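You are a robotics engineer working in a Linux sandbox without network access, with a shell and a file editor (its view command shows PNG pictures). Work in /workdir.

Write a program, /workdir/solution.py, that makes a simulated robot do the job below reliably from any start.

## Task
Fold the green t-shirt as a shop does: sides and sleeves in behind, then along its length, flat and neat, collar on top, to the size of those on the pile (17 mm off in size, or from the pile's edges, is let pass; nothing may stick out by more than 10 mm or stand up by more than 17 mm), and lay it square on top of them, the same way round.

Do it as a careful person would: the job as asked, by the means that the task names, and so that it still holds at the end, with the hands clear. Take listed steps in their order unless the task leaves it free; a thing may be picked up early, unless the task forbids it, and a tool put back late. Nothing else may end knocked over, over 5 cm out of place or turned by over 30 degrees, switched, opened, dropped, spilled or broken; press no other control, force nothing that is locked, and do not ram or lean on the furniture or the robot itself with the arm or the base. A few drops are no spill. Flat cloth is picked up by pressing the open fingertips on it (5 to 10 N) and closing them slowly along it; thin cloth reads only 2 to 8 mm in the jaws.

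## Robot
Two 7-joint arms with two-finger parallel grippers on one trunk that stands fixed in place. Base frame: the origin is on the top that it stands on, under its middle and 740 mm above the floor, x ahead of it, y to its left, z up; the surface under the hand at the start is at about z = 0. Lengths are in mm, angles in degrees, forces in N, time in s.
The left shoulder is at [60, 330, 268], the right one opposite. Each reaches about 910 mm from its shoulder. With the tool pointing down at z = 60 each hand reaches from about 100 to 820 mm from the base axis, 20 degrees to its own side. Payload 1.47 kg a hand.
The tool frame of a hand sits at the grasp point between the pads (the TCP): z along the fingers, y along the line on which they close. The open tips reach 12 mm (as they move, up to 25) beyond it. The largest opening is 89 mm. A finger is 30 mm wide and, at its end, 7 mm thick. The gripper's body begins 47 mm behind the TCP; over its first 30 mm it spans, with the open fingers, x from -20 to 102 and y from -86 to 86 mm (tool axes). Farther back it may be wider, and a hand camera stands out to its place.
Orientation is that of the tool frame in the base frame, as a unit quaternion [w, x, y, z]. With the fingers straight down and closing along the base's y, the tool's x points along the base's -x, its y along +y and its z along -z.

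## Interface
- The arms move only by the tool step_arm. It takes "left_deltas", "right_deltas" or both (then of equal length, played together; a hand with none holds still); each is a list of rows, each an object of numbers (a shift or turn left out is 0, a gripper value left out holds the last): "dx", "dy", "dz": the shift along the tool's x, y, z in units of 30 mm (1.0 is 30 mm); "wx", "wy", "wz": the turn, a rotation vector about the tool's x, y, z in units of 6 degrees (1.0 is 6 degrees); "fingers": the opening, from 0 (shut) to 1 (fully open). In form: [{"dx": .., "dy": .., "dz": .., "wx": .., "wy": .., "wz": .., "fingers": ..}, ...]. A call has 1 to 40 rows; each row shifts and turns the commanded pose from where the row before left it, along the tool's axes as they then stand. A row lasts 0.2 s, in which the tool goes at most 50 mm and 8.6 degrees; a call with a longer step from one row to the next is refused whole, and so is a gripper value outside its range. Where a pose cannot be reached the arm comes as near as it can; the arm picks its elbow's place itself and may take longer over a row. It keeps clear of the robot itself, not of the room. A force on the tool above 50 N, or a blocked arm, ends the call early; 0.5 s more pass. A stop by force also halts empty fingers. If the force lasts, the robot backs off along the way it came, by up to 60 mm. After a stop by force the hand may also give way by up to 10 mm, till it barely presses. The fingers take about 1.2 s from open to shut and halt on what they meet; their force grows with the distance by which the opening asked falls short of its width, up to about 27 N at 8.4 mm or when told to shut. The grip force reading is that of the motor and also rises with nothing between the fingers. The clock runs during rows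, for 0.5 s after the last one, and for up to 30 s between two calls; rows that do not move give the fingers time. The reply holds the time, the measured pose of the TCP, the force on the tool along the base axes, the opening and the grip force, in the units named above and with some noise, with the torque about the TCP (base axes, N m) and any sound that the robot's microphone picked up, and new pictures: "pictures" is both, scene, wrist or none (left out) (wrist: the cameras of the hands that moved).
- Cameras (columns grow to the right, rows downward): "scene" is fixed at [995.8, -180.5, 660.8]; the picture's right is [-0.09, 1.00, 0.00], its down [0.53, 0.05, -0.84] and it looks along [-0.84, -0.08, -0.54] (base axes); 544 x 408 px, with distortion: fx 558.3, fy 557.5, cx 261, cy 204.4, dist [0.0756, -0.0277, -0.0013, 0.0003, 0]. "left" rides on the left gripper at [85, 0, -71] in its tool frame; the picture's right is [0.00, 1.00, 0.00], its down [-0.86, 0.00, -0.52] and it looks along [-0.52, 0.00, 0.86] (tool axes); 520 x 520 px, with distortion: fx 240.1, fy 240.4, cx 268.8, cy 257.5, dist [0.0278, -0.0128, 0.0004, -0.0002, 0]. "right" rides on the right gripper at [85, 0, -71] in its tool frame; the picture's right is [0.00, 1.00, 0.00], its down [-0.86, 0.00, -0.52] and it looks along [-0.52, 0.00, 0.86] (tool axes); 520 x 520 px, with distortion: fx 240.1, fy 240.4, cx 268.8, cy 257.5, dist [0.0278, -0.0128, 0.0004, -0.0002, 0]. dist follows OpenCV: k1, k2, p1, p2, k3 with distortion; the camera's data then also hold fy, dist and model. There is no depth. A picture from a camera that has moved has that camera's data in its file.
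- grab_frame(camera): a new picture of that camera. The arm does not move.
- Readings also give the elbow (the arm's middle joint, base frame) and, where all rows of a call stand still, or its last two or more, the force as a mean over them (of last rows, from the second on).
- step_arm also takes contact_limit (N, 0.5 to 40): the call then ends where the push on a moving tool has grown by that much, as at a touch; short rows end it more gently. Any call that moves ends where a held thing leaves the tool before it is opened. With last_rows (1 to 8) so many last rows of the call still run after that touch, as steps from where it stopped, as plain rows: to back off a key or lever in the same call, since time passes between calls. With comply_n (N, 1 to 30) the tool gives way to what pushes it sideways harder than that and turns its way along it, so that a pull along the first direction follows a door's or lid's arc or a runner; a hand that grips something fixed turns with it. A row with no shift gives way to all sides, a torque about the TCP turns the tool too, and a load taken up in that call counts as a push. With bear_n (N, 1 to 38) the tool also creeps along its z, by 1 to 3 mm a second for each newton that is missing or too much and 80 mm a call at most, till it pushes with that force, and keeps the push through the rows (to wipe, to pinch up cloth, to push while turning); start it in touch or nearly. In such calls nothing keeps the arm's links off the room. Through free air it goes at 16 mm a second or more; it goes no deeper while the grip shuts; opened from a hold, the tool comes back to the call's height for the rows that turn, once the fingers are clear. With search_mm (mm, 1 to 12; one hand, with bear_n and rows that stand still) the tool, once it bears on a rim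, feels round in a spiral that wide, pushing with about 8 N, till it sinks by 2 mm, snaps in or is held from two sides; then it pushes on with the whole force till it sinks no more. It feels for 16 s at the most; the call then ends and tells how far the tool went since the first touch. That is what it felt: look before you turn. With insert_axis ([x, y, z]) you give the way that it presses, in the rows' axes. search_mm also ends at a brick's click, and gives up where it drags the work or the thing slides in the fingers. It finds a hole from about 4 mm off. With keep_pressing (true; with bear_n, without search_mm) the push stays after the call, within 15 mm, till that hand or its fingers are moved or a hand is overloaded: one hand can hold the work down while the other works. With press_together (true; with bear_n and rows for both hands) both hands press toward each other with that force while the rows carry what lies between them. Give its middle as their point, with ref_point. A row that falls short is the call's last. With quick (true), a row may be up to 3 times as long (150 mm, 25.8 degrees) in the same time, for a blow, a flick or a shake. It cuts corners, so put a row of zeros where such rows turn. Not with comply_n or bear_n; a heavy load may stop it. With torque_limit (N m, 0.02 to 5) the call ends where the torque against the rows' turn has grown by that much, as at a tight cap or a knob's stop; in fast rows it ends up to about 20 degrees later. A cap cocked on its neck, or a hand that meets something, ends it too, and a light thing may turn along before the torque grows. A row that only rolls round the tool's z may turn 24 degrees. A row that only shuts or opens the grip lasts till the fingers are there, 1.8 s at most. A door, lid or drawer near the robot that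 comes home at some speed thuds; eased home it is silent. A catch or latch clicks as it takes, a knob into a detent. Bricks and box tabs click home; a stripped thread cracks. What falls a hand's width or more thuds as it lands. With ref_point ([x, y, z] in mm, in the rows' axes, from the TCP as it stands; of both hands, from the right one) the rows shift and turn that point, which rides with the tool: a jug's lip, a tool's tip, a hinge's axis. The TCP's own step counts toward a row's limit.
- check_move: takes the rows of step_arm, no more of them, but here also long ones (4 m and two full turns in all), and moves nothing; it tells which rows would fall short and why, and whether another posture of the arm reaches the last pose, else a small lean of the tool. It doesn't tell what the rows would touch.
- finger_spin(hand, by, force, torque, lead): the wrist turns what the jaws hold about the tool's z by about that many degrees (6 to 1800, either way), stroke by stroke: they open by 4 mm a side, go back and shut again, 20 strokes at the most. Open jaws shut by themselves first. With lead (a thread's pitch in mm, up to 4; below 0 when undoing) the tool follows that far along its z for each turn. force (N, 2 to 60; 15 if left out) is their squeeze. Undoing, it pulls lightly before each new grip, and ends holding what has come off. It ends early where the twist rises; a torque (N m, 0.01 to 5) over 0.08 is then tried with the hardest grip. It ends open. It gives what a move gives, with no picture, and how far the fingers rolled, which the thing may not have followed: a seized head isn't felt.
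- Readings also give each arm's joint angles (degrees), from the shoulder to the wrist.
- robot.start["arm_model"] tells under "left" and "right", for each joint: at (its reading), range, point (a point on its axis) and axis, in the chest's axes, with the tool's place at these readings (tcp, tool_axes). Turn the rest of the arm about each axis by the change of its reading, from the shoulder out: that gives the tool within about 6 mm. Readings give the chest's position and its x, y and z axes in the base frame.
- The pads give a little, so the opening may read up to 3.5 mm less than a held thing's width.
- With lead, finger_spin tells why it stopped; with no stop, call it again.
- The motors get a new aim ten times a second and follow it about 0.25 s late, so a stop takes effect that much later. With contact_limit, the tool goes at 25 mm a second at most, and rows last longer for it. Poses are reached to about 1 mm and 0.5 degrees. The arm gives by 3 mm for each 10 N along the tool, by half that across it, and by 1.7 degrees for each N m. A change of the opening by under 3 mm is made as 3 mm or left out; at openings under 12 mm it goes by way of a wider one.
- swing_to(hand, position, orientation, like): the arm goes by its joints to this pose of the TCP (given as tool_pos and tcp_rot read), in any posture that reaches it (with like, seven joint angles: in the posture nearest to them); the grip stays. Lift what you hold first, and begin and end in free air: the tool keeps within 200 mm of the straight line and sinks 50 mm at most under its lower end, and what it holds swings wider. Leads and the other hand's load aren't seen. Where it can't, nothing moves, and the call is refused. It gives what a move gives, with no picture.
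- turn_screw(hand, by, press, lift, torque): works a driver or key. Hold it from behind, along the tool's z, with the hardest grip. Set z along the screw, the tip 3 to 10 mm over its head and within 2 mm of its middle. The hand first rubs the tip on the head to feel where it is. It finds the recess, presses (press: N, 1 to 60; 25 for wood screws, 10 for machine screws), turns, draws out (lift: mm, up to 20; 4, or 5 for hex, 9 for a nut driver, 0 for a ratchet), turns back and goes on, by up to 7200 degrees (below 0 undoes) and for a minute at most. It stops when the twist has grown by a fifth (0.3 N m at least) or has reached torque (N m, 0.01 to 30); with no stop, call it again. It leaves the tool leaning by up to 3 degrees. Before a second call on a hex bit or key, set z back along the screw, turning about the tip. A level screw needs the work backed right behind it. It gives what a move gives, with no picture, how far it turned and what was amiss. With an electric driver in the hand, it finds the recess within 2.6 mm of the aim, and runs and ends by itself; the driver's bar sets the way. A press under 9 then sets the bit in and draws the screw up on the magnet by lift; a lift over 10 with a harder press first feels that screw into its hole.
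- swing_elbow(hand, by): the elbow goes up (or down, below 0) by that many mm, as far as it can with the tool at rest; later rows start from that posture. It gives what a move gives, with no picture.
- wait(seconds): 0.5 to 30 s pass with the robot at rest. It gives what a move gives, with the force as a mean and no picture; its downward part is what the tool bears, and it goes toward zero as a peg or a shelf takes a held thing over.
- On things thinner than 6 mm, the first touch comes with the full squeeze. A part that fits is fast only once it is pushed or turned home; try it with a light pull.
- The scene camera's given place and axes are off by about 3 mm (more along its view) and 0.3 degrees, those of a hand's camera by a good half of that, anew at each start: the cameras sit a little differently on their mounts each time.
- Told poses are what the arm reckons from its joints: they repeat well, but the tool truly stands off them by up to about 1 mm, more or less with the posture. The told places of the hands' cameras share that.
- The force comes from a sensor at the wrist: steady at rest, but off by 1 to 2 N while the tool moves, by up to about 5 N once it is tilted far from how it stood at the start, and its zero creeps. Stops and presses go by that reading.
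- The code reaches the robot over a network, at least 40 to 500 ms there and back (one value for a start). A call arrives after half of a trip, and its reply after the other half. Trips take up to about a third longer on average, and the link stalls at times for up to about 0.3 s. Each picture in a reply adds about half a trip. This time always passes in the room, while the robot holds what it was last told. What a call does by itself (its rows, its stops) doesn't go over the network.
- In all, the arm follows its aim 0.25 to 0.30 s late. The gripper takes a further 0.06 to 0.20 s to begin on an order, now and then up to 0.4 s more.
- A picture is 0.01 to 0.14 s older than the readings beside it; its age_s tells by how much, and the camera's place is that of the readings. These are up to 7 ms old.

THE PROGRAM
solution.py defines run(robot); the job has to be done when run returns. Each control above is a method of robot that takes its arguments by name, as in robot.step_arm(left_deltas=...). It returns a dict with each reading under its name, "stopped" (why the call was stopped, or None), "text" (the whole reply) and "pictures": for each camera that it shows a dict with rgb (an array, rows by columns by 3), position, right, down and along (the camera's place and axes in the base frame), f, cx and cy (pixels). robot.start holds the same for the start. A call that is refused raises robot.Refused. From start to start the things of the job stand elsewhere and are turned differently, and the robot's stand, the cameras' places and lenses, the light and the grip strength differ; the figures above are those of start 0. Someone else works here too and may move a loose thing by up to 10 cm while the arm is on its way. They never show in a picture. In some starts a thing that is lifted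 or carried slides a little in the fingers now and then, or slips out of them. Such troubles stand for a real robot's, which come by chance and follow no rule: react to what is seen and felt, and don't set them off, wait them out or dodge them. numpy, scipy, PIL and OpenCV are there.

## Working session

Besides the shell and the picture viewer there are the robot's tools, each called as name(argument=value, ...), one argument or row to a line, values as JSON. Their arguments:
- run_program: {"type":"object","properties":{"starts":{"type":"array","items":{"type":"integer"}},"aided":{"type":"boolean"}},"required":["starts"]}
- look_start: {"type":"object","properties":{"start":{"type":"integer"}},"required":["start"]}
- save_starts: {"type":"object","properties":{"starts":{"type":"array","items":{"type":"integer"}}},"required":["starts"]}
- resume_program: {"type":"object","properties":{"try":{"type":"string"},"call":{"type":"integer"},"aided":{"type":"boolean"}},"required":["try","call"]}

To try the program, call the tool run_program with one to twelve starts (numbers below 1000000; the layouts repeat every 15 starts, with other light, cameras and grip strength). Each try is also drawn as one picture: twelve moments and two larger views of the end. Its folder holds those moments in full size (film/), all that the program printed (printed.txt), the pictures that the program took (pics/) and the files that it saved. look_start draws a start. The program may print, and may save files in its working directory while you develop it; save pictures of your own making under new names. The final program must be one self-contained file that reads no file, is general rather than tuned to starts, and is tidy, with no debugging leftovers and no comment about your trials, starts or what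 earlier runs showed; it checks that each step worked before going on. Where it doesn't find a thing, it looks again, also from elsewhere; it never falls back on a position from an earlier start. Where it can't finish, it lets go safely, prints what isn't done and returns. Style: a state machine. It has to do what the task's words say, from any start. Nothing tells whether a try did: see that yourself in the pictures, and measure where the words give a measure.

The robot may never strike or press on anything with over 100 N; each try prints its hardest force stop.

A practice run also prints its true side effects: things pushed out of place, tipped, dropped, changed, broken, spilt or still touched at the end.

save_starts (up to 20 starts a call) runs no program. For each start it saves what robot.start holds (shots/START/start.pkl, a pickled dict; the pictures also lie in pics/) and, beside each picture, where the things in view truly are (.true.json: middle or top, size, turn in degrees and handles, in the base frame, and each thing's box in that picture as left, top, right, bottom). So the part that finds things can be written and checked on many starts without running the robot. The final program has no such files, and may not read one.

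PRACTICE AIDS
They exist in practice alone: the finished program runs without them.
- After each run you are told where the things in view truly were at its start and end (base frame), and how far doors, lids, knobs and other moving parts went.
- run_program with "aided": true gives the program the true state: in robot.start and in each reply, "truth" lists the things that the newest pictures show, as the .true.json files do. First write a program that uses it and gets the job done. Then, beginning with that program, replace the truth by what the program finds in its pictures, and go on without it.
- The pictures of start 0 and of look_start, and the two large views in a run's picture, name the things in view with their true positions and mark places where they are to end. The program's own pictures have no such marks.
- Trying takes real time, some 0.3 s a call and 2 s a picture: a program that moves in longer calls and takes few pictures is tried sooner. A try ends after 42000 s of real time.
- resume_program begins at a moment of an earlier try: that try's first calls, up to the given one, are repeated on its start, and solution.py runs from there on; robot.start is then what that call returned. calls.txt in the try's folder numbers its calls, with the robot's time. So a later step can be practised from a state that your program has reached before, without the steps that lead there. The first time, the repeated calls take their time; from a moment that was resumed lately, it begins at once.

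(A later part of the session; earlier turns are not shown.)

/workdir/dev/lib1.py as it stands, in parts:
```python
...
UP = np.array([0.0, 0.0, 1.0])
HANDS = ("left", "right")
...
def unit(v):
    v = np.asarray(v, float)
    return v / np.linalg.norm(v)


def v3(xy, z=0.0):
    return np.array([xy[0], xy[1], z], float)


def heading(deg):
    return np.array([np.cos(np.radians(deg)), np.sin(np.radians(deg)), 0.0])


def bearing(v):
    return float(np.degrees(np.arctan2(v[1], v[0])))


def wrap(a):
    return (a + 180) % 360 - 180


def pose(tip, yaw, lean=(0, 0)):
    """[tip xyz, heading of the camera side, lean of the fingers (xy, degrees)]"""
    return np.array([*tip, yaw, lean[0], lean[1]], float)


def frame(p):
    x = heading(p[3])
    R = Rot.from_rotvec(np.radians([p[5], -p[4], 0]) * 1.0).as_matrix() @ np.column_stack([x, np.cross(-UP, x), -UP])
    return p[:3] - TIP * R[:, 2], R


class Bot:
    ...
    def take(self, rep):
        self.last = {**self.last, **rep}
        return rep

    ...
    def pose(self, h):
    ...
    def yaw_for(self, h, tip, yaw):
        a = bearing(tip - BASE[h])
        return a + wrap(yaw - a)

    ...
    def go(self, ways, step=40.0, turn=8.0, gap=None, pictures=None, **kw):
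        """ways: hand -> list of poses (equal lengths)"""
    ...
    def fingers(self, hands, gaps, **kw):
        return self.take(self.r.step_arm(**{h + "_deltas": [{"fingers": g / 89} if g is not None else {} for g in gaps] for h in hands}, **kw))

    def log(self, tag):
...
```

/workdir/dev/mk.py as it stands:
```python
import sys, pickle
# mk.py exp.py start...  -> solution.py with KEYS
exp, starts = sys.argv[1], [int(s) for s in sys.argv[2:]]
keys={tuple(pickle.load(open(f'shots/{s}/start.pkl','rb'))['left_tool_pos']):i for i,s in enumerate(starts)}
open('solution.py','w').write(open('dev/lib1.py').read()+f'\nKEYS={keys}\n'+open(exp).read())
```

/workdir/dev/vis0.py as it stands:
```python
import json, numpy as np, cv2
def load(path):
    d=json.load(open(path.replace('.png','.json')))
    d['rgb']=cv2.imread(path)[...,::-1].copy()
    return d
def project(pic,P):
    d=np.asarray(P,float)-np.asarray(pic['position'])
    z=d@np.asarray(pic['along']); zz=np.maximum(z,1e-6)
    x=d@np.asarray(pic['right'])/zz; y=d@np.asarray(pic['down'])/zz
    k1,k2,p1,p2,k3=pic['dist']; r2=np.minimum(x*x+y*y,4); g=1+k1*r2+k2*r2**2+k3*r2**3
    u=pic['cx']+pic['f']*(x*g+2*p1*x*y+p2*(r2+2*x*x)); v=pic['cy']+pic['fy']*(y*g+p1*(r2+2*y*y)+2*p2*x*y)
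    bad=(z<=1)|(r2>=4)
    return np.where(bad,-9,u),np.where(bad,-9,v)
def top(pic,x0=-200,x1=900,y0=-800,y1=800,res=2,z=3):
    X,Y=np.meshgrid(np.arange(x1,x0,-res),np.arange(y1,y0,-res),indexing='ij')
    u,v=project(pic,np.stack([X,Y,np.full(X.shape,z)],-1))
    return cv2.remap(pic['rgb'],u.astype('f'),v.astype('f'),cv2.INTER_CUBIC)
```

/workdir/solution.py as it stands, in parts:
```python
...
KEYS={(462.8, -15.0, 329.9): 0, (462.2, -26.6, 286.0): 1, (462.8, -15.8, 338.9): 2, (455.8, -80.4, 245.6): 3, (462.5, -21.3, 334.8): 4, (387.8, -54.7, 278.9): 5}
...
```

View /workdir/tmp/s.png

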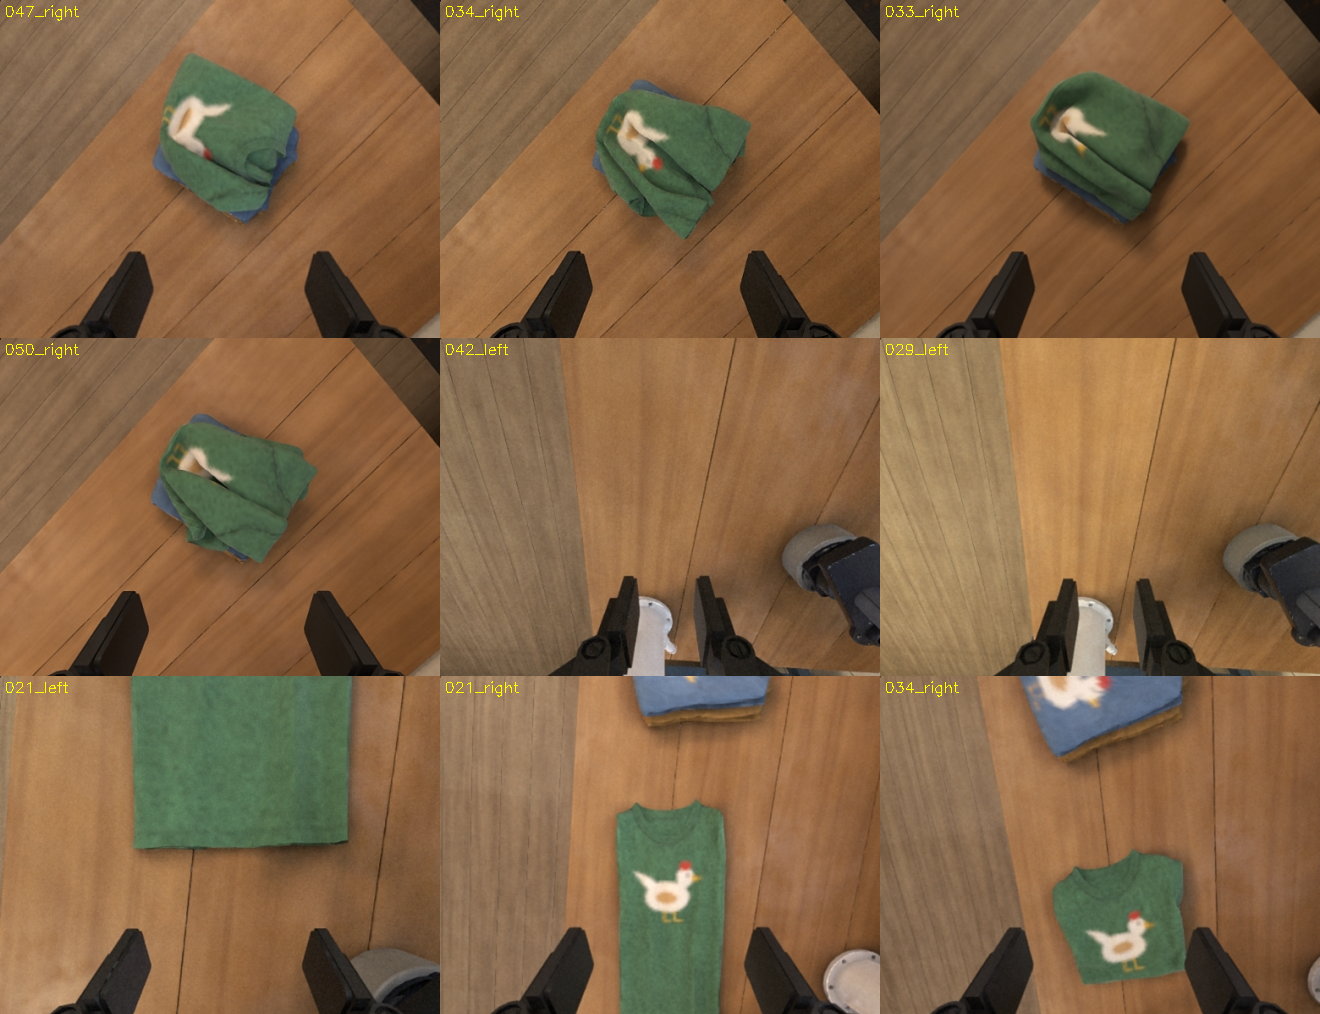

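```bash
cd /workdir; cat > dev/e4.py <<'E'
import pickle
def run(robot):
    b = Bot(robot)
    rec = []
    orig = robot.step_arm
    rng = np.random.default_rng(1)
    def snap(tag):
        rec.append((tag, {k: v for k, v in b.last.items() if k.split("_")[0] in HANDS and not isinstance(v, dict)}))
    snap("start")
    pics = []
    typeA = b.pose("left")[1] < 100 and b.pose("left")[0] > 0 and b.pose("right")[1] < -300
    for h, o in (("left", "right"), ("right", "left")):
        sg = 1 if h == "left" else -1
        b.go({o: [pose([430, -sg * 450, 260], b.pose(o)[3])]}); snap("park")
        for k, (x, y, z, dy, ln) in enumerate([(450, 150, 330, 90, 25), (450, 150, 330, 0, 0), (450, 150, 330, -90, 25), (480, 300, 120, -60, 0), (350, 50, 100, 0, 0), (500, 100, 200, 100, 10), (420, 450, 330, 90, 25), (420, 450, 330, 20, 20)]):
            t = np.array([x, sg * y, z]); yaw = sg * dy
            p0 = b.pose(h); p1 = pose(t, b.yaw_for(h, t, yaw), heading(yaw)[:2] * ln)
            for f in (0.5, 1):
                r = b.go({h: [p0 + (p1 - p0) * f]}, pictures="wrist" if f == 1 and z > 300 else None); snap(h)
        r = b.take(robot.swing_elbow(hand=h, by=30)); snap("elbow"); print([l for l in r["text"].split("\n") if ":" not in l[:22]])
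    r = robot.check_move(left_deltas=[{"dx": 3}, {"dz": 3, "wz": 10}, {"dx": -30}], right_deltas=[{"dx": 1}, {}, {}])
    print(r)
    r = robot.check_move(left_deltas=[{"dx": 1}])
    print(r)
    pickle.dump(rec, open("rec.pkl", "wb"))
E
cat dev/lib1.py dev/e4.py > solution.py
```

```text
(no output)
```

run_program(
  starts=[0,13],
)

```text
start 0: the program ran to its end; ended at 68 s after 38 calls; force stops 0; side effects: none; picture: runs/007_start0/film.png
truly, at the start (base frame, mm): green t-shirt middle [301.0, -170.0, 2.0], its own corners (two of the hem, then the upper outer ends) [[220.0, 103.0, 2.0], [16.0, -160.0, 2.0], [238.0, -440.0, 3.0], [546.0, -40.0, 3.0]], the middle of its top edge [462.0, -294.0, 2.0], 100% lying open; folded blue t-shirt middle [634.0, -519.0, 31.0], turned 125.0 degrees; folded yellow t-shirt middle [618.0, -515.0, 10.0], turned 123.0 degrees
truly, at the end (base frame, mm): green t-shirt middle [301.0, -170.0, 2.0], its own corners (two of the hem, then the upper outer ends) [[220.0, 103.0, 2.0], [16.0, -160.0, 2.0], [238.0, -440.0, 3.0], [546.0, -40.0, 3.0]], the middle of its top edge [462.0, -294.0, 2.0], 100% lying open; folded blue t-shirt middle [634.0, -519.0, 31.0], turned 125.0 degrees; folded yellow t-shirt middle [618.0, -515.0, 10.0], turned 123.0 degrees
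[]
   stopped: stopped in row 4 (right hand): the arm was blocked (upper arm on something outside); the commanded pose is now the measured one
   OFF right [ 28.8  96.4 -27.9  -2.5  -0.3   3.8] ['stopped in row 4 (right hand): the arm was blocked (upper arm on something outside); the commanded pose is now the measured one']
   stopped: stopped in row 3 (right hand): the arm was blocked (upper arm on something outside); the commanded pose is now the measured one
   OFF right [ 20.2  50.3  -8.4 -31.5  -8.4  -6.5] ['stopped in row 3 (right hand): the arm was blocked (upper arm on something outside); the commanded pose is now the measured one']
   stopped: stopped in row 2 (right hand): the arm was blocked (upper arm on something outside); the commanded pose is now the measured one
   OFF right [ 41.2 101.  -16.9 -63.7 -16.6 -13.4] ['stopped in row 2 (right hand): the arm was blocked (upper arm on something outside); the commanded pose is now the measured one']
['hardest press of base, trunk or arm so far: 45 N']
{'stopped': None, 'text': 'left hand would fall short: row 3 (row 3: the arm is stretched; short by 79.0 mm and 0.0 degrees; no clear posture reaches the last pose from here; it does with the tool turned by [30.0, 3.0, 0.0] degrees about the base axes)', 'left hand would fall short': 'row 3 (row 3: the arm is stretched; short by 79.0 mm and 0.0 degrees; no clear posture reaches the last pose from here; it does with the tool turned by [30.0, 3.0, 0.0] degrees about the base axes)', 'pictures': {}}
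{'stopped': None, 'text': 'every row is in reach', 'every row is in reach': '', 'pictures': {}}

start 13: the program ran to its end; ended at 73 s after 38 calls; force stops 0; side effects: none; picture: runs/007_start13/film.png
truly, at the start (base frame, mm): green t-shirt middle [233.0, 21.0, 2.0], its own corners (two of the hem, then the upper outer ends) [[34.0, -184.0, 2.0], [364.0, -232.0, 2.0], [499.0, 98.0, 3.0], [0.0, 171.0, 3.0]], the middle of its top edge [263.0, 222.0, 2.0], 100% lying open; folded blue t-shirt middle [246.0, 481.0, 31.0], turned -92.0 degrees; folded yellow t-shirt middle [256.0, 470.0, 10.0], turned -95.0 degrees
truly, at the end (base frame, mm): green t-shirt middle [233.0, 21.0, 2.0], its own corners (two of the hem, then the upper outer ends) [[34.0, -184.0, 2.0], [364.0, -232.0, 2.0], [499.0, 98.0, 3.0], [0.0, 171.0, 3.0]], the middle of its top edge [263.0, 222.0, 2.0], 100% lying open; folded blue t-shirt middle [246.0, 481.0, 31.0], turned -92.0 degrees; folded yellow t-shirt middle [256.0, 470.0, 10.0], turned -95.0 degrees
[]
[]
{'stopped': None, 'text': 'left hand would fall short: row 3 (row 3: the arm is stretched; short by 79.0 mm and 0.0 degrees; no clear posture reaches the last pose from here; it does with the tool turned by [30.0, 3.0, 0.0] degrees about the base axes)', 'left hand would fall short': 'row 3 (row 3: the arm is stretched; short by 79.0 mm and 0.0 degrees; no clear posture reaches the last pose from here; it does with the tool turned by [30.0, 3.0, 0.0] degrees about the base axes)', 'pictures': {}}
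{'stopped': None, 'text': 'every row is in reach', 'every row is in reach': '', 'pictures': {}}
```

```bash
cd /workdir; cat > dev/kin0.py <<'E'
import numpy as np
from scipy.spatial.transform import Rotation as Rot
def rot(a, t):
    K=np.array([[0,-a[2],a[1]],[a[2],0,-a[0]],[-a[1],a[0],0]]); return np.eye(3)+np.sin(t)*K+(1-np.cos(t))*K@K
class Arm:
    def __init__(s,start,h):
        m=start['arm_model'][h]; c=np.array(start['chest position'])
        s.at=np.radians(m['at']); s.P=np.array(m['point'])+c; s.A=np.array(m['axis']); s.A/=np.linalg.norm(s.A,axis=1)[:,None]
        s.tcp=np.array(m['tcp'])+c; s.R=np.array(m['tool_axes']).T; s.lim=np.radians(m['range'])
    def fk(s,q):
        R=np.eye(3); t=np.zeros(3); P=[];A=[]
        for i in range(7):
            P.append(R@s.P[i]+t); A.append(R@s.A[i])
            r=rot(s.A[i],q[i]-s.at[i]); t=t+R@(s.P[i]-r@s.P[i]); R=R@r
        return R@s.tcp+t,R@s.R,np.array(P),np.array(A)
    def ik(s,q,p,R,W=np.ones(7),it=8):
        for _ in range(it):
            p0,R0,P,A=s.fk(q)
            e=np.concatenate([(p-p0)/300,Rot.from_matrix(R@R0.T).as_rotvec()])
            if np.linalg.norm(e)<1e-4: break
            J=np.vstack([np.cross(A,p0-P).T/300,A.T])
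            q=q+W*(J.T@np.linalg.solve(J*W@J.T+1e-5*np.eye(6),e))
        return q
E
cat > tmp/t.py <<'E'
import sys,pickle; sys.path.insert(0,'dev')
from kin0 import *
exec(open('dev/lib1.py').read())
st=pickle.load(open('shots/13/start.pkl','rb')); rec=pickle.load(open('runs/007_start13/rec.pkl','rb'))
arms={h:Arm(st,h) for h in HANDS}
class R: pass
def bot(d):
    r=R(); r.start=d; return Bot(r)
for (t0,a),(t1,c) in zip(rec,rec[1:]):
    if t1 not in HANDS: continue
    h=t1; q=np.radians(a[h+'_joint angles']); p0=bot(a).pose(h); p1=bot(c).pose(h)
    for f in np.linspace(0,1,11)[1:]: q=arms[h].ik(q,*frame(p0+(p1-p0)*f))
    print(h[0],p1.round().astype(int),np.round(c[h+'_joint angles']).astype(int),(np.degrees(q)-c[h+'_joint angles']).round().astype(int),np.round(c[h+'_elbow']).astype(int))
E
python3 tmp/t.py; cat > tmp/t2.py <<'E'
import sys,glob; sys.path.insert(0,'dev')
from vis0 import *
outs=[]
for s in (0,13):
    acc=0;w=0
    for f in glob.glob(f'runs/007_start{s}/pics/*.png'):
        if 'scene' in f: continue
        p=load(f); m=dict(p); M=np.zeros_like(p['rgb']); M[:290]=255; m['rgb']=M
        a=top(p,-300,950,-1000,900,3,0).astype(float); k=(top(m,-300,950,-1000,900,3,0)>250)*1.0
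        X,Y=np.meshgrid(np.arange(950,-300,-3),np.arange(900,-1000,-3),indexing='ij')
        k=k/((X-p['position'][0])**2+(Y-p['position'][1])**2+1e4)[...,None]**4
        acc=acc+a*k; w=w+k
    im=(acc/np.maximum(w,1e-40)).astype(np.uint8).copy()
    for x in range(-200,950,200): cv2.line(im,(0,(950-x)//3),(640,(950-x)//3),(255,255,255),1); cv2.putText(im,str(x),(0,(950-x)//3),0,.4,(255,255,0))
    for y in range(-800,900,200): cv2.line(im,((900-y)//3,0),((900-y)//3,900),(255,255,255),1); cv2.putText(im,str(y),((900-y)//3,12),0,.4,(255,255,0))
    outs.append(im)
cv2.imwrite('tmp/s.png',np.hstack(outs)[...,::-1])
E
python3 tmp/t2.py; python3 -c "
import pickle,numpy as np
for t,d in pickle.load(open('runs/007_start0/rec.pkl','rb'))[-8:]: print(t,d['right_tool_pos'],d['right_joint angles'],d['right_elbow'])"
```

```text
l [414 207 310 -45   0  13] [ 44 -16 -15 115 -15  87 -13] [ 1  0 -1  0  0  0  0] [ 46 362 564]
l [451 150 330  90   0  25] [ 38   3  -1  94 -20  99 127] [ 2  0 -2  0  0  0  0] [113 289 558]
l [450 150 329  45   0  13] [ 35  -4  -3 100 -11  90  77] [ 1  0 -1  0  0  0  0] [ 89 314 564]
l [450 150 330   0   0   0] [ 40  -9 -14 106  -2  84  26] [-5  0  5  0  1  0 -1] [ 70 338 565]
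l [450 150 330 -45   0 -12] [ 42 -15 -21 112   6  77 -25] [ 1  0 -1  0  0  0  0] [ 52 362 564]
l [450 150 329 -90   0 -25] [ 49 -20 -32 118  14  71 -76] [-1  0  1  0  1  0  0] [ 43 392 559]
l [465 226 225 -75   0 -12] [ 42 -15 -32 128   5  62 -66] [ 1  0 -1  0  0  0  0] [ 56 371 563]
l [480 300 120 -60   0   0] [ 37  -3 -32 134  -2  48 -55] [ 1  0 -1  0  0  0  0] [100 335 563]
l [415 174 109 -30   0   0] [ 42  -8 -18 142  -4  46  -3] [ 1  0 -1  0  0  0  0] [ 77 336 565]
l [350  50 101   0   0   0] [ 48  -4  -4 140   0  44  44] [ 1  0 -1  0  0  0  0] [ 84 310 564]
l [425  76 151  50  -1   5] [ 42   2  -6 124  -4  58  88] [ 1  0 -1  0  0  0  0] [108 293 559]
l [500  99 200 100  -2  10] [ 47  11 -16 103  -5  72 132] [-5  0  6  0 -1  0  1] [144 262 545]
l [461 274 265  95  -1  17] [ 40 -11 -20 118 -20  80 120] [ 2  0 -2  0  0  0  0] [ 68 347 565]
l [419 449 330  90   0  25] [ 32 -26 -26 122 -36  87 102] [0 0 0 0 0 0 0] [ -2 396 552]
l [419 450 330  55   9  16] [ 39 -39 -33 127 -38  82  70] [-1  0  1  0  1  0  0] [-39 446 523]
l [420 451 330  20  19   7] [ 45 -54 -39 132 -43  78  38] [0 0 0 0 0 0 0] [-69 504 472]
r [ 440 -300  295   45    0  -12] [ 26 -18 -11 120 -16  81 -27] [ 1  0 -1  0  0  0  0] [  29 -357  563]
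r [ 451 -150  331  -90    0  -25] [ 26   3  12  94 -20  99 128] [0 0 0 0 0 0 0] [ 114 -292  558]
r [ 450 -151  330  -45    0  -13] [ 22  -4   9 100 -10  91  76] [0 0 0 0 0 0 0] [  88 -310  564]
r [ 450 -150  330    0    0    0] [ 22  -9   3 106   0  83  24] [0 0 0 0 0 0 0] [  62 -326  566]
r [ 450 -150  330   45    0   13] [ 28 -14  -9 113  10  77 -28] [-4  0  3  0  1  0 -1] [  46 -347  565]
r [ 450 -151  330   90    0   25] [ 32 -17 -19 118  20  73 -80] [1 0 0 0 0 0 0] [  36 -365  563]
r [ 464 -226  225   75    0   12] [ 27 -13 -18 128   9  63 -69] [0 0 0 0 0 0 0] [  51 -352  565]
r [ 480 -299  119   60    0    0] [ 22  -2 -18 134  -1  48 -56] [ 1  0 -1  0  0  0  0] [ 100 -331  563]
r [ 415 -174  110   30    0    0] [ 28  -8  -5 142  -1  46  -6] [ 1  0 -1  0  0  0  0] [  73 -328  565]
r [350 -50 100   0   0   0] [ 35  -4   9 140   1  44  43] [ 1  0 -1  0  0  0  0] [  82 -305  564]
r [425 -75 151 -50  -1  -5] [ 30   2   7 123  -4  59  89] [1 0 0 0 0 0 0] [ 110 -294  559]
r [ 500 -100  199 -100   -2  -10] [ 29  11   2 103  -8  73 135] [0 0 0 0 0 0 0] [ 152 -276  546]
r [ 460 -275  265  -95   -1  -18] [ 22 -10  -4 118 -17  79 118] [ 1  0 -1  0  0  0  0] [  62 -333  566]
r [ 419 -450  330  -90    0  -25] [ 17 -24 -15 122 -31  84  98] [-2  0  2  0  1  0 -1] [  -6 -364  556]
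r [ 420 -451  330  -55    9  -16] [ 24 -35 -24 128 -31  77  63] [0 0 0 0 0 0 0] [ -48 -401  536]
r [ 420 -450  329  -20   19   -7] [ 32 -48 -33 134 -34  71  30] [0 0 0 0 0 0 0] [ -84 -452  498]
right [350.1, -50.1, 125.2] [-44.0, 58.3, 98.9, 134.2, -60.8, 74.5, 88.6] [272.1, -463.0, 429.1]
right [425.6, -72.4, 175.0] [-43.1, 46.0, 95.4, 119.6, -49.0, 78.3, 122.4] [246.9, -433.9, 474.9]
right [500.7, -96.1, 224.1] [-32.7, 35.7, 81.1, 100.8, -40.2, 85.2, 156.9] [237.1, -382.1, 501.1]
right [459.2, -267.0, 287.6] [-76.8, 36.6, 114.3, 115.0, -44.3, 96.5, 141.8] [142.0, -472.0, 516.1]
right [448.9, -344.7, 324.9] [-87.2, 42.0, 122.6, 114.9, -50.0, 105.2, 133.2] [113.0, -502.1, 505.2]
right [454.2, -342.9, 330.6] [-86.3, 42.7, 122.6, 113.9, -50.7, 105.3, 128.8] [115.9, -505.1, 503.1]
right [460.3, -340.5, 336.1] [-85.4, 43.0, 122.7, 113.1, -51.6, 105.1, 124.9] [119.0, -505.0, 502.1]
elbow [460.2, -340.0, 335.8] [-97.0, 32.9, 125.7, 114.5, -44.0, 96.5, 118.4] [86.0, -467.9, 531.0]
```

View /workdir/tmp/s.png

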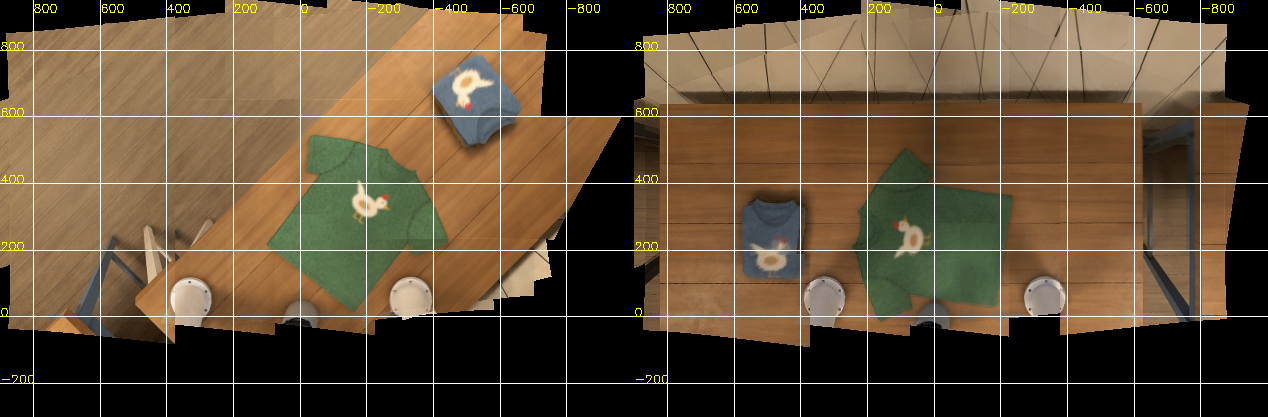

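```bash
cd /workdir; cat > dev/lib2.py <<'E'

_LOG = open("log.txt", "w")
_print = print
def print(*a):
    _print(*a, file=_LOG, flush=True)

def project(pic, P):
    d = np.asarray(P, float) - pic["position"]
    z = np.maximum(d @ pic["along"], 1e-6)
    x, y = d @ pic["right"] / z, d @ pic["down"] / z
    k1, k2, p1, p2, k3 = pic["dist"]
    r2 = np.minimum(x * x + y * y, 4)
    g = 1 + k1 * r2 + k2 * r2 ** 2 + k3 * r2 ** 3
    u = pic["cx"] + pic["f"] * (x * g + 2 * p1 * x * y + p2 * (r2 + 2 * x * x))
    v = pic["cy"] + pic["fy"] * (y * g + p1 * (r2 + 2 * y * y) + 2 * p2 * x * y)
    return np.where(r2 < 4, u, -9).astype("f"), np.where(r2 < 4, v, -9).astype("f")

def green_rect(pic, c, u, z, tag):
    from scipy import ndimage as ni
    n = np.cross(UP, u)
    T, S = np.meshgrid(np.arange(300, -300, -1.0), np.arange(200, -200, -1.0), indexing="ij")
    P = v3(c, z) + T[..., None] * u + S[..., None] * n
    im = cv2.remap(pic["rgb"], *project(pic, P), cv2.INTER_CUBIC)
    f = cv2.GaussianBlur(im.astype("f"), (0, 0), 1) + 4
    m = (f[..., 1] > 1.08 * f[..., 0]) & (f[..., 1] > 1.08 * f[..., 2])
    lab, k = ni.label(m)
    m = ni.binary_fill_holes(lab == 1 + np.argmax(np.bincount(lab.ravel())[1:]))
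    (ct, cs), (a, b), ang = cv2.minAreaRect(np.column_stack([T[m], S[m]]).astype("f"))
    if abs(wrap(2 * ang) / 2) > 45:
        a, b, ang = b, a, ang - 90
    ang = wrap(2 * ang) / 2
    im = im.copy()
    cv2.polylines(im, [np.int32([[200 - s, 300 - t] for t, s in cv2.boxPoints(((ct, cs), (a, b), ang))])], True, (255, 255, 0))
    cv2.putText(im, f"{tag} {a:.0f}x{b:.0f}", (70, 160), 0, 0.5, (255, 255, 255))
    cv2.imwrite(f"top_{tag}.png", im[140:460, 50:350, ::-1] if a < 300 else im[..., ::-1])
    print("  RECT", tag, round(a), round(b), "at", round(ct), round(cs), round(ang, 1), "fill", round(m.sum() / a / b, 3))
    return v3(c) + ct * u + cs * n, heading(bearing(u) + ang), a, b

def green(rep):
    return [t for t in rep["truth"] if "green" in t["name"]][0]

def shirt_truth(rep):
    t = green(rep)
    c = np.array(t["own_corners"]); hem = v3((c[0] + c[1]) / 2)
    return hem, unit(v3(t["neck"]) - hem)

def loc(b, tag, o, u):
    t = green(b.last); n = np.cross(UP, u)
    f = lambda p: [int((np.array(p) - o) @ u), int((np.array(p) - o) @ n), int(p[2] - o[2])]
    print(f"  LOC {b.last['clock']:.0f}s", tag, "own", [f(p) for p in t["own_corners"]], "neck", f(t["neck"]), "cor", [f(p) for p in t["corners"]], "top", t["top_z"] - o[2])

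def dz(z):
    return np.array([0, 0, z, 0, 0, 0.0])

def pinch(b, ps, opening=34, top=4, force=7):
    b.go({h: [p + dz(top + 50), p + dz(top + 4)] for h, p in ps.items()}, gap=opening)
    b.fingers(ps, [opening] * (3 + int(top / 4)), bear_n=force)
    z = [b.pose(h)[2].round(1) for h in ps]
    b.fingers(ps, list(np.arange(opening - 9, 9, -9)) + [0, 0], bear_n=force)
    print("  PINCH", z, [(b.pose(h)[2].round(1), b.last[h + "_finger_gap"], b.last[h + "_finger_force"]) for h in ps])

def rise(b, hands, by=50):
    ps = {h: [b.pose(h) + dz(by)] for h in hands}
    for _ in range(3):
        if not b.go(ps)["stopped"]:
            break

def look(b, h, c, u, z, tag, cam=90, high=250):
    d = heading(cam)
    t = v3(c, high) - 0 * d
    b.go({h: [pose(t, b.yaw_for(h, t, cam), d[:2] * 22)]}, gap=89, pictures="both")
    return green_rect(b.last["pictures"][h], c, u, z, tag)
E
cat > dev/e5.py <<'E'
VAR = [dict(mode="press", f=4, h=75), dict(mode="press", f=8, h=110), dict(mode="press", f=4, twist=1, h=150),
       dict(mode="diag", h=90), dict(mode="diag", h=130), dict(mode="diag", h=300), dict(mode="diag", h=90, lean=30),
       dict(mode="side", h=80), dict(mode="side", h=120), dict(mode="diag", h=180, d=4, op=36)]

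def run(robot):
    b = Bot(robot)
    V = VAR[KEYS[tuple(robot.start["left_tool_pos"])]]
    print(V)
    hem, u = shirt_truth(robot.start)
    top, low = "left", "right"
    T = {top: 395, low: 25}
    st = {top: 3, low: -3}
    for h in HANDS:
        b.take(robot.swing_elbow(hand=h, by=100))
    def P(fr, h, s, z, k=1):
        o, a, sg = fr
        p = o + (T[h] + k * st[h]) * a + s * sg * np.cross(UP, a) + z * UP
        return pose(p, b.yaw_for(h, p, bearing(a)))
    F0 = (hem, u, -1)
    hem, u = np.array([400., -200, 0]), heading(90)
    F1, F2 = (hem, u, -1), (hem, u, 1)
    b.go({h: [P(F0, h, 95, 200)] for h in HANDS}, gap=34, step=48)
    pinch(b, {h: P(F0, h, 93, 0, 0) for h in HANDS})
    b.go({h: [P(F0, h, 88, 40), (P(F0, h, 50, 120) * 2 + P(F1, h, -100, 120)) / 3, P(F1, h, -115, 185), P(F1, h, -20, 110), P(F1, h, 50, 40), P(F1, h, 90, 12)] for h in HANDS}, step=25)
    b.fingers(HANDS, [22])
    b.go({h: [P(F1, h, 95, 45), P(F1, h, 50, 70)] for h in HANDS}, step=35)
    pinch(b, {h: P(F2, h, 90, 0, 0) for h in HANDS})
    b.go({h: [P(F2, h, s, z) for s, z in [(85, 35), (20, 110), (-45, 160), (-100, 182), (-85, 160), (-55, 125), (0, 90), (50, 50), (90, 12)]] for h in HANDS}, step=22)
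    b.fingers(HANDS, [22])
    b.go({h: [P(F2, h, 95, 45), P(F2, h, 50, 100)] for h in HANDS}, step=35, pictures="wrist")
    loc(b, "fold2", hem, u)
    # lengthwise
    S = {"left": 66, "right": -66}
    def Q(c, ang, h, t, z, k=1.0, lean=13):
        a = heading(ang); n = np.cross(UP, a)
        p = v3(c, z) + t * a + S[h] * k * n
        return pose(p, b.yaw_for(h, p, bearing(n * S[h])), -n[:2] * np.sign(S[h]) * lean)
    c = hem + 213 * u
    b.go({"left": [pose([380, 200, 150], 130), Q(c, 90, "left", 40, 110, 1.3)], "right": [pose([450, -150, 150], 40), Q(c, 90, "right", -40, 110, 1.3)]}, gap=40, step=45)
    pinch(b, {h: Q(c, 90, h, 0, 0) for h in HANDS}, 40, 12)
    e, ang = {"press": ((370, 230), 0), "diag": ((410, 290), -35), "side": ((190, 235), 0)}[V["mode"]]
    if V["mode"] == "diag":
        e, ang = (385, 330), -25
    a = heading(ang)
    e0 = v3(e) + 215 * a
    b.go({h: [Q(c, 90, h, 0, 40, 1.03), Q(c, 90, h, 30, 140, 1.04), Q(c, 90, h, 50, 255, 1.04)] for h in HANDS}, step=25, pictures="scene")
    c0 = c + 50 * u
    b.go({h: [Q(c0 + (e0 - c0) * f, 90 + (ang - 90) * f, h, 0, 255, 1.04) for f in np.linspace(0.1, 1, 10)] for h in HANDS}, step=25, turn=6, pictures="both")
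    loc(b, "hang", v3(e), a)
    b.go({h: [Q(e, ang, h, t, z, 1.04) for t, z in [(185, 200), (100, 115), (40, 50), (8, 14)]] for h in HANDS}, step=22)
    b.fingers(HANDS, [26])
    b.go({h: [Q(e, ang, h, 2, 50, 1.04), Q(e, ang, h, 20, 120, 1.2)] for h in HANDS}, step=35)
    b.go({"right": [pose([430, -60, 160], b.pose("right")[3]), pose([430, -200, 200], 0)], "left": [b.pose("left") + dz(20), b.pose("left") + dz(80)]}, step=45)
    b.take(robot.swing_elbow(hand="left", by=100))
    c, u, L, W = look(b, "left", v3(e) + 115 * a, a, 12, "folded")
    loc(b, "folded", c, u)
    pile, pu = np.array([246., 481, 42]), heading(-2)
    H = "left"
    if V["mode"] == "press":
        y = b.yaw_for(H, c, bearing(u) + 90)
        goal = v3(pile) + 262 * pu
        b.go({H: [pose(v3(c, 60), y), pose(v3(c, 8), y)]}, gap=80)
        b.fingers([H], [80] * 5, bear_n=V["f"])
        z = b.pose(H)[2]
        print("press z", z)
        if V.get("twist"):
            b.go({H: [pose(v3(c, z), y - 90)]}, turn=5, bear_n=V["f"])
            rise(b, [H])
            c, u, L, W = look(b, H, c, heading(bearing(u) - 90), 12, "twisted")
            loc(b, "twisted", c, u)
            y = b.yaw_for(H, c, bearing(u) + 90)
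            b.go({H: [pose(v3(c, 60), y), pose(v3(c, 8), y)]}, gap=80)
            b.fingers([H], [80] * 5, bear_n=V["f"])
        b.go({H: [pose(v3(goal, b.pose(H)[2]), 88)]}, step=12, turn=5, bear_n=V["f"])
        b.log("slid")
        rise(b, [H])
        c, u, L, W = look(b, H, goal, pu, 12, "staged")
        loc(b, "staged", c, u)
    if V["mode"] == "side":
        d, half, pd, ph = np.cross(UP, u), W / 2, np.cross(UP, pu), 94.5
    else:
        d, half, pd, ph = -u, L / 2, -pu, 114.5
    lean = V.get("lean", 0)
    g = c + (half - V.get("d", 9)) * d
    y = b.yaw_for(H, g, bearing(d) - 90)
    y1 = y + wrap(bearing(pd) - bearing(d))
    b.go({H: [pose(v3(g, 120), y)]}, gap=V.get("op", 44))
    pinch(b, {H: pose(g, y, -d[:2] * lean)}, V.get("op", 44), 16 + lean / 3)
    h = V["h"]
    E = v3(pile) + ph * pd
    if h < 250:
        mid = E - (2 * ph - 20) * pd
        if V["mode"] == "diag":
            mid = mid + 25 * np.cross(UP, pu)
        b.go({H: [pose(v3(g - 5 * d, h * 0.6), y), pose(v3(g + 5 * d, h), y), pose(v3(mid, h), y1)]}, step=15, turn=5, pictures="both")
        robot.grab_frame(camera="right")
        loc(b, "at pile", pile, pu)
        b.go({H: [pose(v3(E - 100 * pd, max(h, 85)), y1)]}, step=15, pictures="both")
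        loc(b, "half", pile, pu)
    else:
        b.go({H: [pose(v3(g - 10 * d, 60), y), pose(v3(g - 120 * d, 290), y), pose(v3(E - 260 * pd, 295), y1)]}, step=20, turn=5, pictures="both")
        loc(b, "at pile", pile, pu)
    b.go({H: [pose(v3(E - 45 * pd, 42 + 45), y1), pose(v3(E - 10 * pd, 42 + 14), y1)]}, step=15)
    b.fingers([H], [28])
    rise(b, [H], 60)
    look(b, H, pile + [40, 0, 0], pu, 54, "end", high=290)
    green_rect(b.last["pictures"][H], pile, pu, 54, "end")
    loc(b, "end", pile, pu)
    print([t for t in b.last["truth"] if "blue" in t["name"]])
E
sed -i "s#open('dev/lib1.py').read()+#open('dev/lib1.py').read()+open('dev/lib2.py').read()+#" dev/mk.py
```

```text
(no output)
```

save_starts(
  starts=[28,43,58,73,88,103,118,133,148,163,178],
)

```text
shots/28: start.pkl, pics/000_scene.true.json, pics/000_right.true.json, pics/000_left.true.json
shots/43: start.pkl, pics/000_scene.true.json, pics/000_right.true.json, pics/000_left.true.json
shots/58: start.pkl, pics/000_scene.true.json, pics/000_right.true.json, pics/000_left.true.json
shots/73: start.pkl, pics/000_scene.true.json, pics/000_right.true.json, pics/000_left.true.json
shots/88: start.pkl, pics/000_scene.true.json, pics/000_right.true.json, pics/000_left.true.json
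shots/103: start.pkl, pics/000_scene.true.json, pics/000_right.true.json, pics/000_left.true.json
shots/118: start.pkl, pics/000_scene.true.json, pics/000_right.true.json, pics/000_left.true.json
shots/133: start.pkl, pics/000_scene.true.json, pics/000_right.true.json, pics/000_left.true.json
shots/148: start.pkl, pics/000_scene.true.json, pics/000_right.true.json, pics/000_left.true.json
shots/163: start.pkl, pics/000_scene.true.json, pics/000_right.true.json, pics/000_left.true.json
shots/178: start.pkl, pics/000_scene.true.json, pics/000_right.true.json, pics/000_left.true.json
```

```bash
cd /workdir; cat > dev/dry.py <<'E'

_frame = frame
def frame(p):
    p = np.array(p); p[2] = max(p[2], 25 if p[1] < 370 else 60)
    return _frame(p)
def pinch(b, ps, opening=34, top=4, force=7):
    b.go({h: [p + dz(top + 50), p + dz(top + 4)] for h, p in ps.items()}, gap=opening)
    b.log("pinch")
def green_rect(pic, c, u, z, tag):
    return v3(c), u, 229, 189
def loc(b, tag, o, u):
    b.log(tag)
_go = Bot.go
def go(self, ways, **kw):
    kw.pop("bear_n", 0); kw.pop("pictures", 0)
    return _go(self, {h: [np.array([p[0], p[1], max(p[2], 25 if p[1] < 370 else 60), *p[3:]]) for p in w] for h, w in ways.items()}, **kw)
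Bot.go = go
Bot.fingers = lambda *a, **k: None
E
python3 dev/mk.py dev/e5.py 13 28 43 58 73 88 103 118 133 148; cat dev/dry.py >> solution.py; sed -i 's/b.last\["pictures"\]\[[hH]\]/None/' solution.py
```

```text
(no output)
```

run_program(
  starts=[43,88,118],
  aided=true,
)

```text
start 43: the program ran to its end; ended at 107 s after 36 calls; force stops 0; side effects: none; picture: runs/009_start43/film.png
truly, at the start (base frame, mm): green t-shirt middle [233.0, 21.0, 2.0], its own corners (two of the hem, then the upper outer ends) [[34.0, -184.0, 2.0], [364.0, -232.0, 2.0], [499.0, 98.0, 3.0], [0.0, 171.0, 3.0]], the middle of its top edge [263.0, 222.0, 2.0], 100% lying open; folded blue t-shirt middle [246.0, 481.0, 31.0], turned -92.0 degrees; folded yellow t-shirt middle [256.0, 470.0, 10.0], turned -95.0 degrees
truly, at the end (base frame, mm): green t-shirt middle [233.0, 21.0, 2.0], its own corners (two of the hem, then the upper outer ends) [[34.0, -184.0, 2.0], [364.0, -232.0, 2.0], [499.0, 98.0, 3.0], [0.0, 171.0, 3.0]], the middle of its top edge [263.0, 222.0, 2.0], 100% lying open; folded blue t-shirt middle [246.0, 481.0, 31.0], turned -92.0 degrees; folded yellow t-shirt middle [256.0, 470.0, 10.0], turned -95.0 degrees

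start 88: the program ran to its end; ended at 87 s after 26 calls; force stops 1, the hardest at 71 N; side effects: none; picture: runs/009_start88/film.png
truly, at the start (base frame, mm): green t-shirt middle [233.0, 21.0, 2.0], its own corners (two of the hem, then the upper outer ends) [[34.0, -184.0, 2.0], [364.0, -232.0, 2.0], [499.0, 98.0, 3.0], [0.0, 171.0, 3.0]], the middle of its top edge [263.0, 222.0, 2.0], 100% lying open; folded blue t-shirt middle [246.0, 481.0, 31.0], turned -92.0 degrees; folded yellow t-shirt middle [256.0, 470.0, 10.0], turned -95.0 degrees
truly, at the end (base frame, mm): green t-shirt middle [233.0, 21.0, 2.0], its own corners (two of the hem, then the upper outer ends) [[34.0, -184.0, 2.0], [364.0, -232.0, 2.0], [499.0, 98.0, 3.0], [0.0, 171.0, 3.0]], the middle of its top edge [263.0, 222.0, 2.0], 100% lying open; folded blue t-shirt middle [246.0, 481.0, 31.0], turned -92.0 degrees; folded yellow t-shirt middle [256.0, 470.0, 10.0], turned -95.0 degrees

start 118: the program ran to its end; ended at 87 s after 28 calls; force stops 0; side effects: none; picture: runs/009_start118/film.png
truly, at the start (base frame, mm): green t-shirt middle [233.0, 21.0, 2.0], its own corners (two of the hem, then the upper outer ends) [[34.0, -184.0, 2.0], [364.0, -232.0, 2.0], [499.0, 98.0, 3.0], [0.0, 171.0, 3.0]], the middle of its top edge [263.0, 222.0, 2.0], 100% lying open; folded blue t-shirt middle [246.0, 481.0, 31.0], turned -92.0 degrees; folded yellow t-shirt middle [256.0, 470.0, 10.0], turned -95.0 degrees
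truly, at the end (base frame, mm): green t-shirt middle [233.0, 21.0, 2.0], its own corners (two of the hem, then the upper outer ends) [[34.0, -184.0, 2.0], [364.0, -232.0, 2.0], [499.0, 98.0, 3.0], [0.0, 171.0, 3.0]], the middle of its top edge [263.0, 222.0, 2.0], 100% lying open; folded blue t-shirt middle [246.0, 481.0, 31.0], turned -92.0 degrees; folded yellow t-shirt middle [256.0, 470.0, 10.0], turned -95.0 degrees
```

```bash
cd /workdir/runs; for d in 008*; do echo == $d; grep -E "OFF|stopp|\] [a-z]+[0-9]?$" $d/log.txt | grep -v "\[\]$" | cut -c1-200; done
```

```text
== 008*grep: 008*/log.txt: No such file or directory
```

```bash
cd /workdir/runs; for d in 009*; do echo == $d; grep -E "OFF|stopp|\] [a-z]+[0-9]?$" $d/log.txt | grep -v "\[\]$" | cut -c1-200; done; grep -A2 -E "hang|folded" 009_start88/log.txt
```

```text
== 009_start118
[11.8 | 7s] pinch
[19.4 | 12s] pinch
[26.2 | 17s] fold2
[38.2 | 24s] pinch
[57.1 | 36s] hang
   OFF left [23.2  0.3 19.   0.1 -0.2  0.1] ['left hand out of reach, approached as far as the arm can: row 14 (row 14: joint 2, 4 at its end (1 is at the shoulder); short by 9.0 mm and 0.0 degrees)']
   OFF right [17.9 -1.7 11.8  0.   0.1 -0.1] ['left hand out of reach, approached as far as the arm can: row 14 (row 14: joint 2, 4 at its end (1 is at the shoulder); short by 9.0 mm and 0.0 degrees)'
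   OFF left [  9.7  -9.4 -74.9   0.1  -0.3   0.2] ['left hand out of reach, approached as far as the arm can: row 1 (row 1: joint 2, 4 at its end (1 is at the shoulder); short by 28.0 mm and 0.0 degre
   OFF right [-17.3  10.2 -66.1   0.1   0.2   0.1] ['left hand out of reach, approached as far as the arm can: row 1 (row 1: joint 2, 4 at its end (1 is at the shoulder); short by 28.0 mm and 0.0 degr
[70.8 | 46s] folded
[75.3 | 49s] pinch
[80.4 | 53s] half
[86.8 | 57s] end
== 009_start43
[11.4 | 7s] pinch
[18.8 | 12s] pinch
[25.4 | 17s] fold2
[37.1 | 24s] pinch
[56.0 | 36s] hang
[68.3 | 44s] folded
[79.5 | 50s] twisted
[87.8 | 55s] slid
[91.1 | 58s] staged
[94.6 | 60s] pinch
[99.7 | 63s] half
[106.5 | 68s] end
== 009_start88
[11.1 | 7s] pinch
[19.0 | 12s] pinch
[26.2 | 16s] fold2
[37.8 | 23s] pinch
   stopped: stopped in row 36 (left hand): the force on the tool passed its limit at 71 N (the readings are from after the stop); the commanded pose is now the measured one
   OFF left [-18.8  -4.    3.3   7.1   1.9  -0.2] ['stopped in row 36 (left hand): the force on the tool passed its limit at 71 N (the readings are from after the stop); the commanded pose is now the 
   OFF right [-5.9 -9.2 -2.6  6.8 -1.9  0.3] ['stopped in row 36 (left hand): the force on the tool passed its limit at 71 N (the readings are from after the stop); the commanded pose is now the measu
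[56.9 | 35s] hang
[69.8 | 43s] folded
[72.6 | 45s] pinch
[87.4 | 54s] end
[56.9 | 35s] hang
     l [590.1, 297.3, 258.3, 72.1, -3.6, -12.0] F[0.1, -0.2, 0.6] gap 40.0 grip 0.0 q[-25, 15, 26, 91, 5, 79, 72]
     r [544.9, 167.7, 252.4, -108.2, 3.6, 12.1] F[-0.8, 0.5, 0.1] gap 40.0 grip 0.0 q[46, 37, -4, 60, 10, 72, 149]
[69.8 | 43s] folded
     l [488.4, 281.3, 251.0, 89.8, 0.2, 21.7] F[0.1, 0.1, 0.3] gap 88.8 grip 0.1 q[-33, -7, 49, 116, -16, 75, 110]
     r [427.4, -199.7, 200.7, -0.5, 0.1, 0.1] F[0.1, 0.2, -0.2] gap 40.0 grip 0.0 q[64, -20, -41, 133, -14, 64, 32]
--
[{'name': 'folded blue t-shirt', 'centre': [246.0, 481.0, 31.0], 'size': [189.0, 229.0, 21.0], 'yaw': -92.0, 'tilt': 0, 'foot_top_z': [21.0, 42.0]}]
```

```bash
cd /workdir; sed -i 's/"press": ((370, 230), 0)/"press": ((335, 230), 0)/; s/"side": ((190, 235), 0)/"side": ((225, 228), 0)/; s/e, ang = (385, 330), -25/e, ang = (325, 268), -28/' dev/e5.py; python3 dev/mk.py dev/e5.py 13 28 43 58 73 88 103 118 133 148
```

```text
(no output)
```

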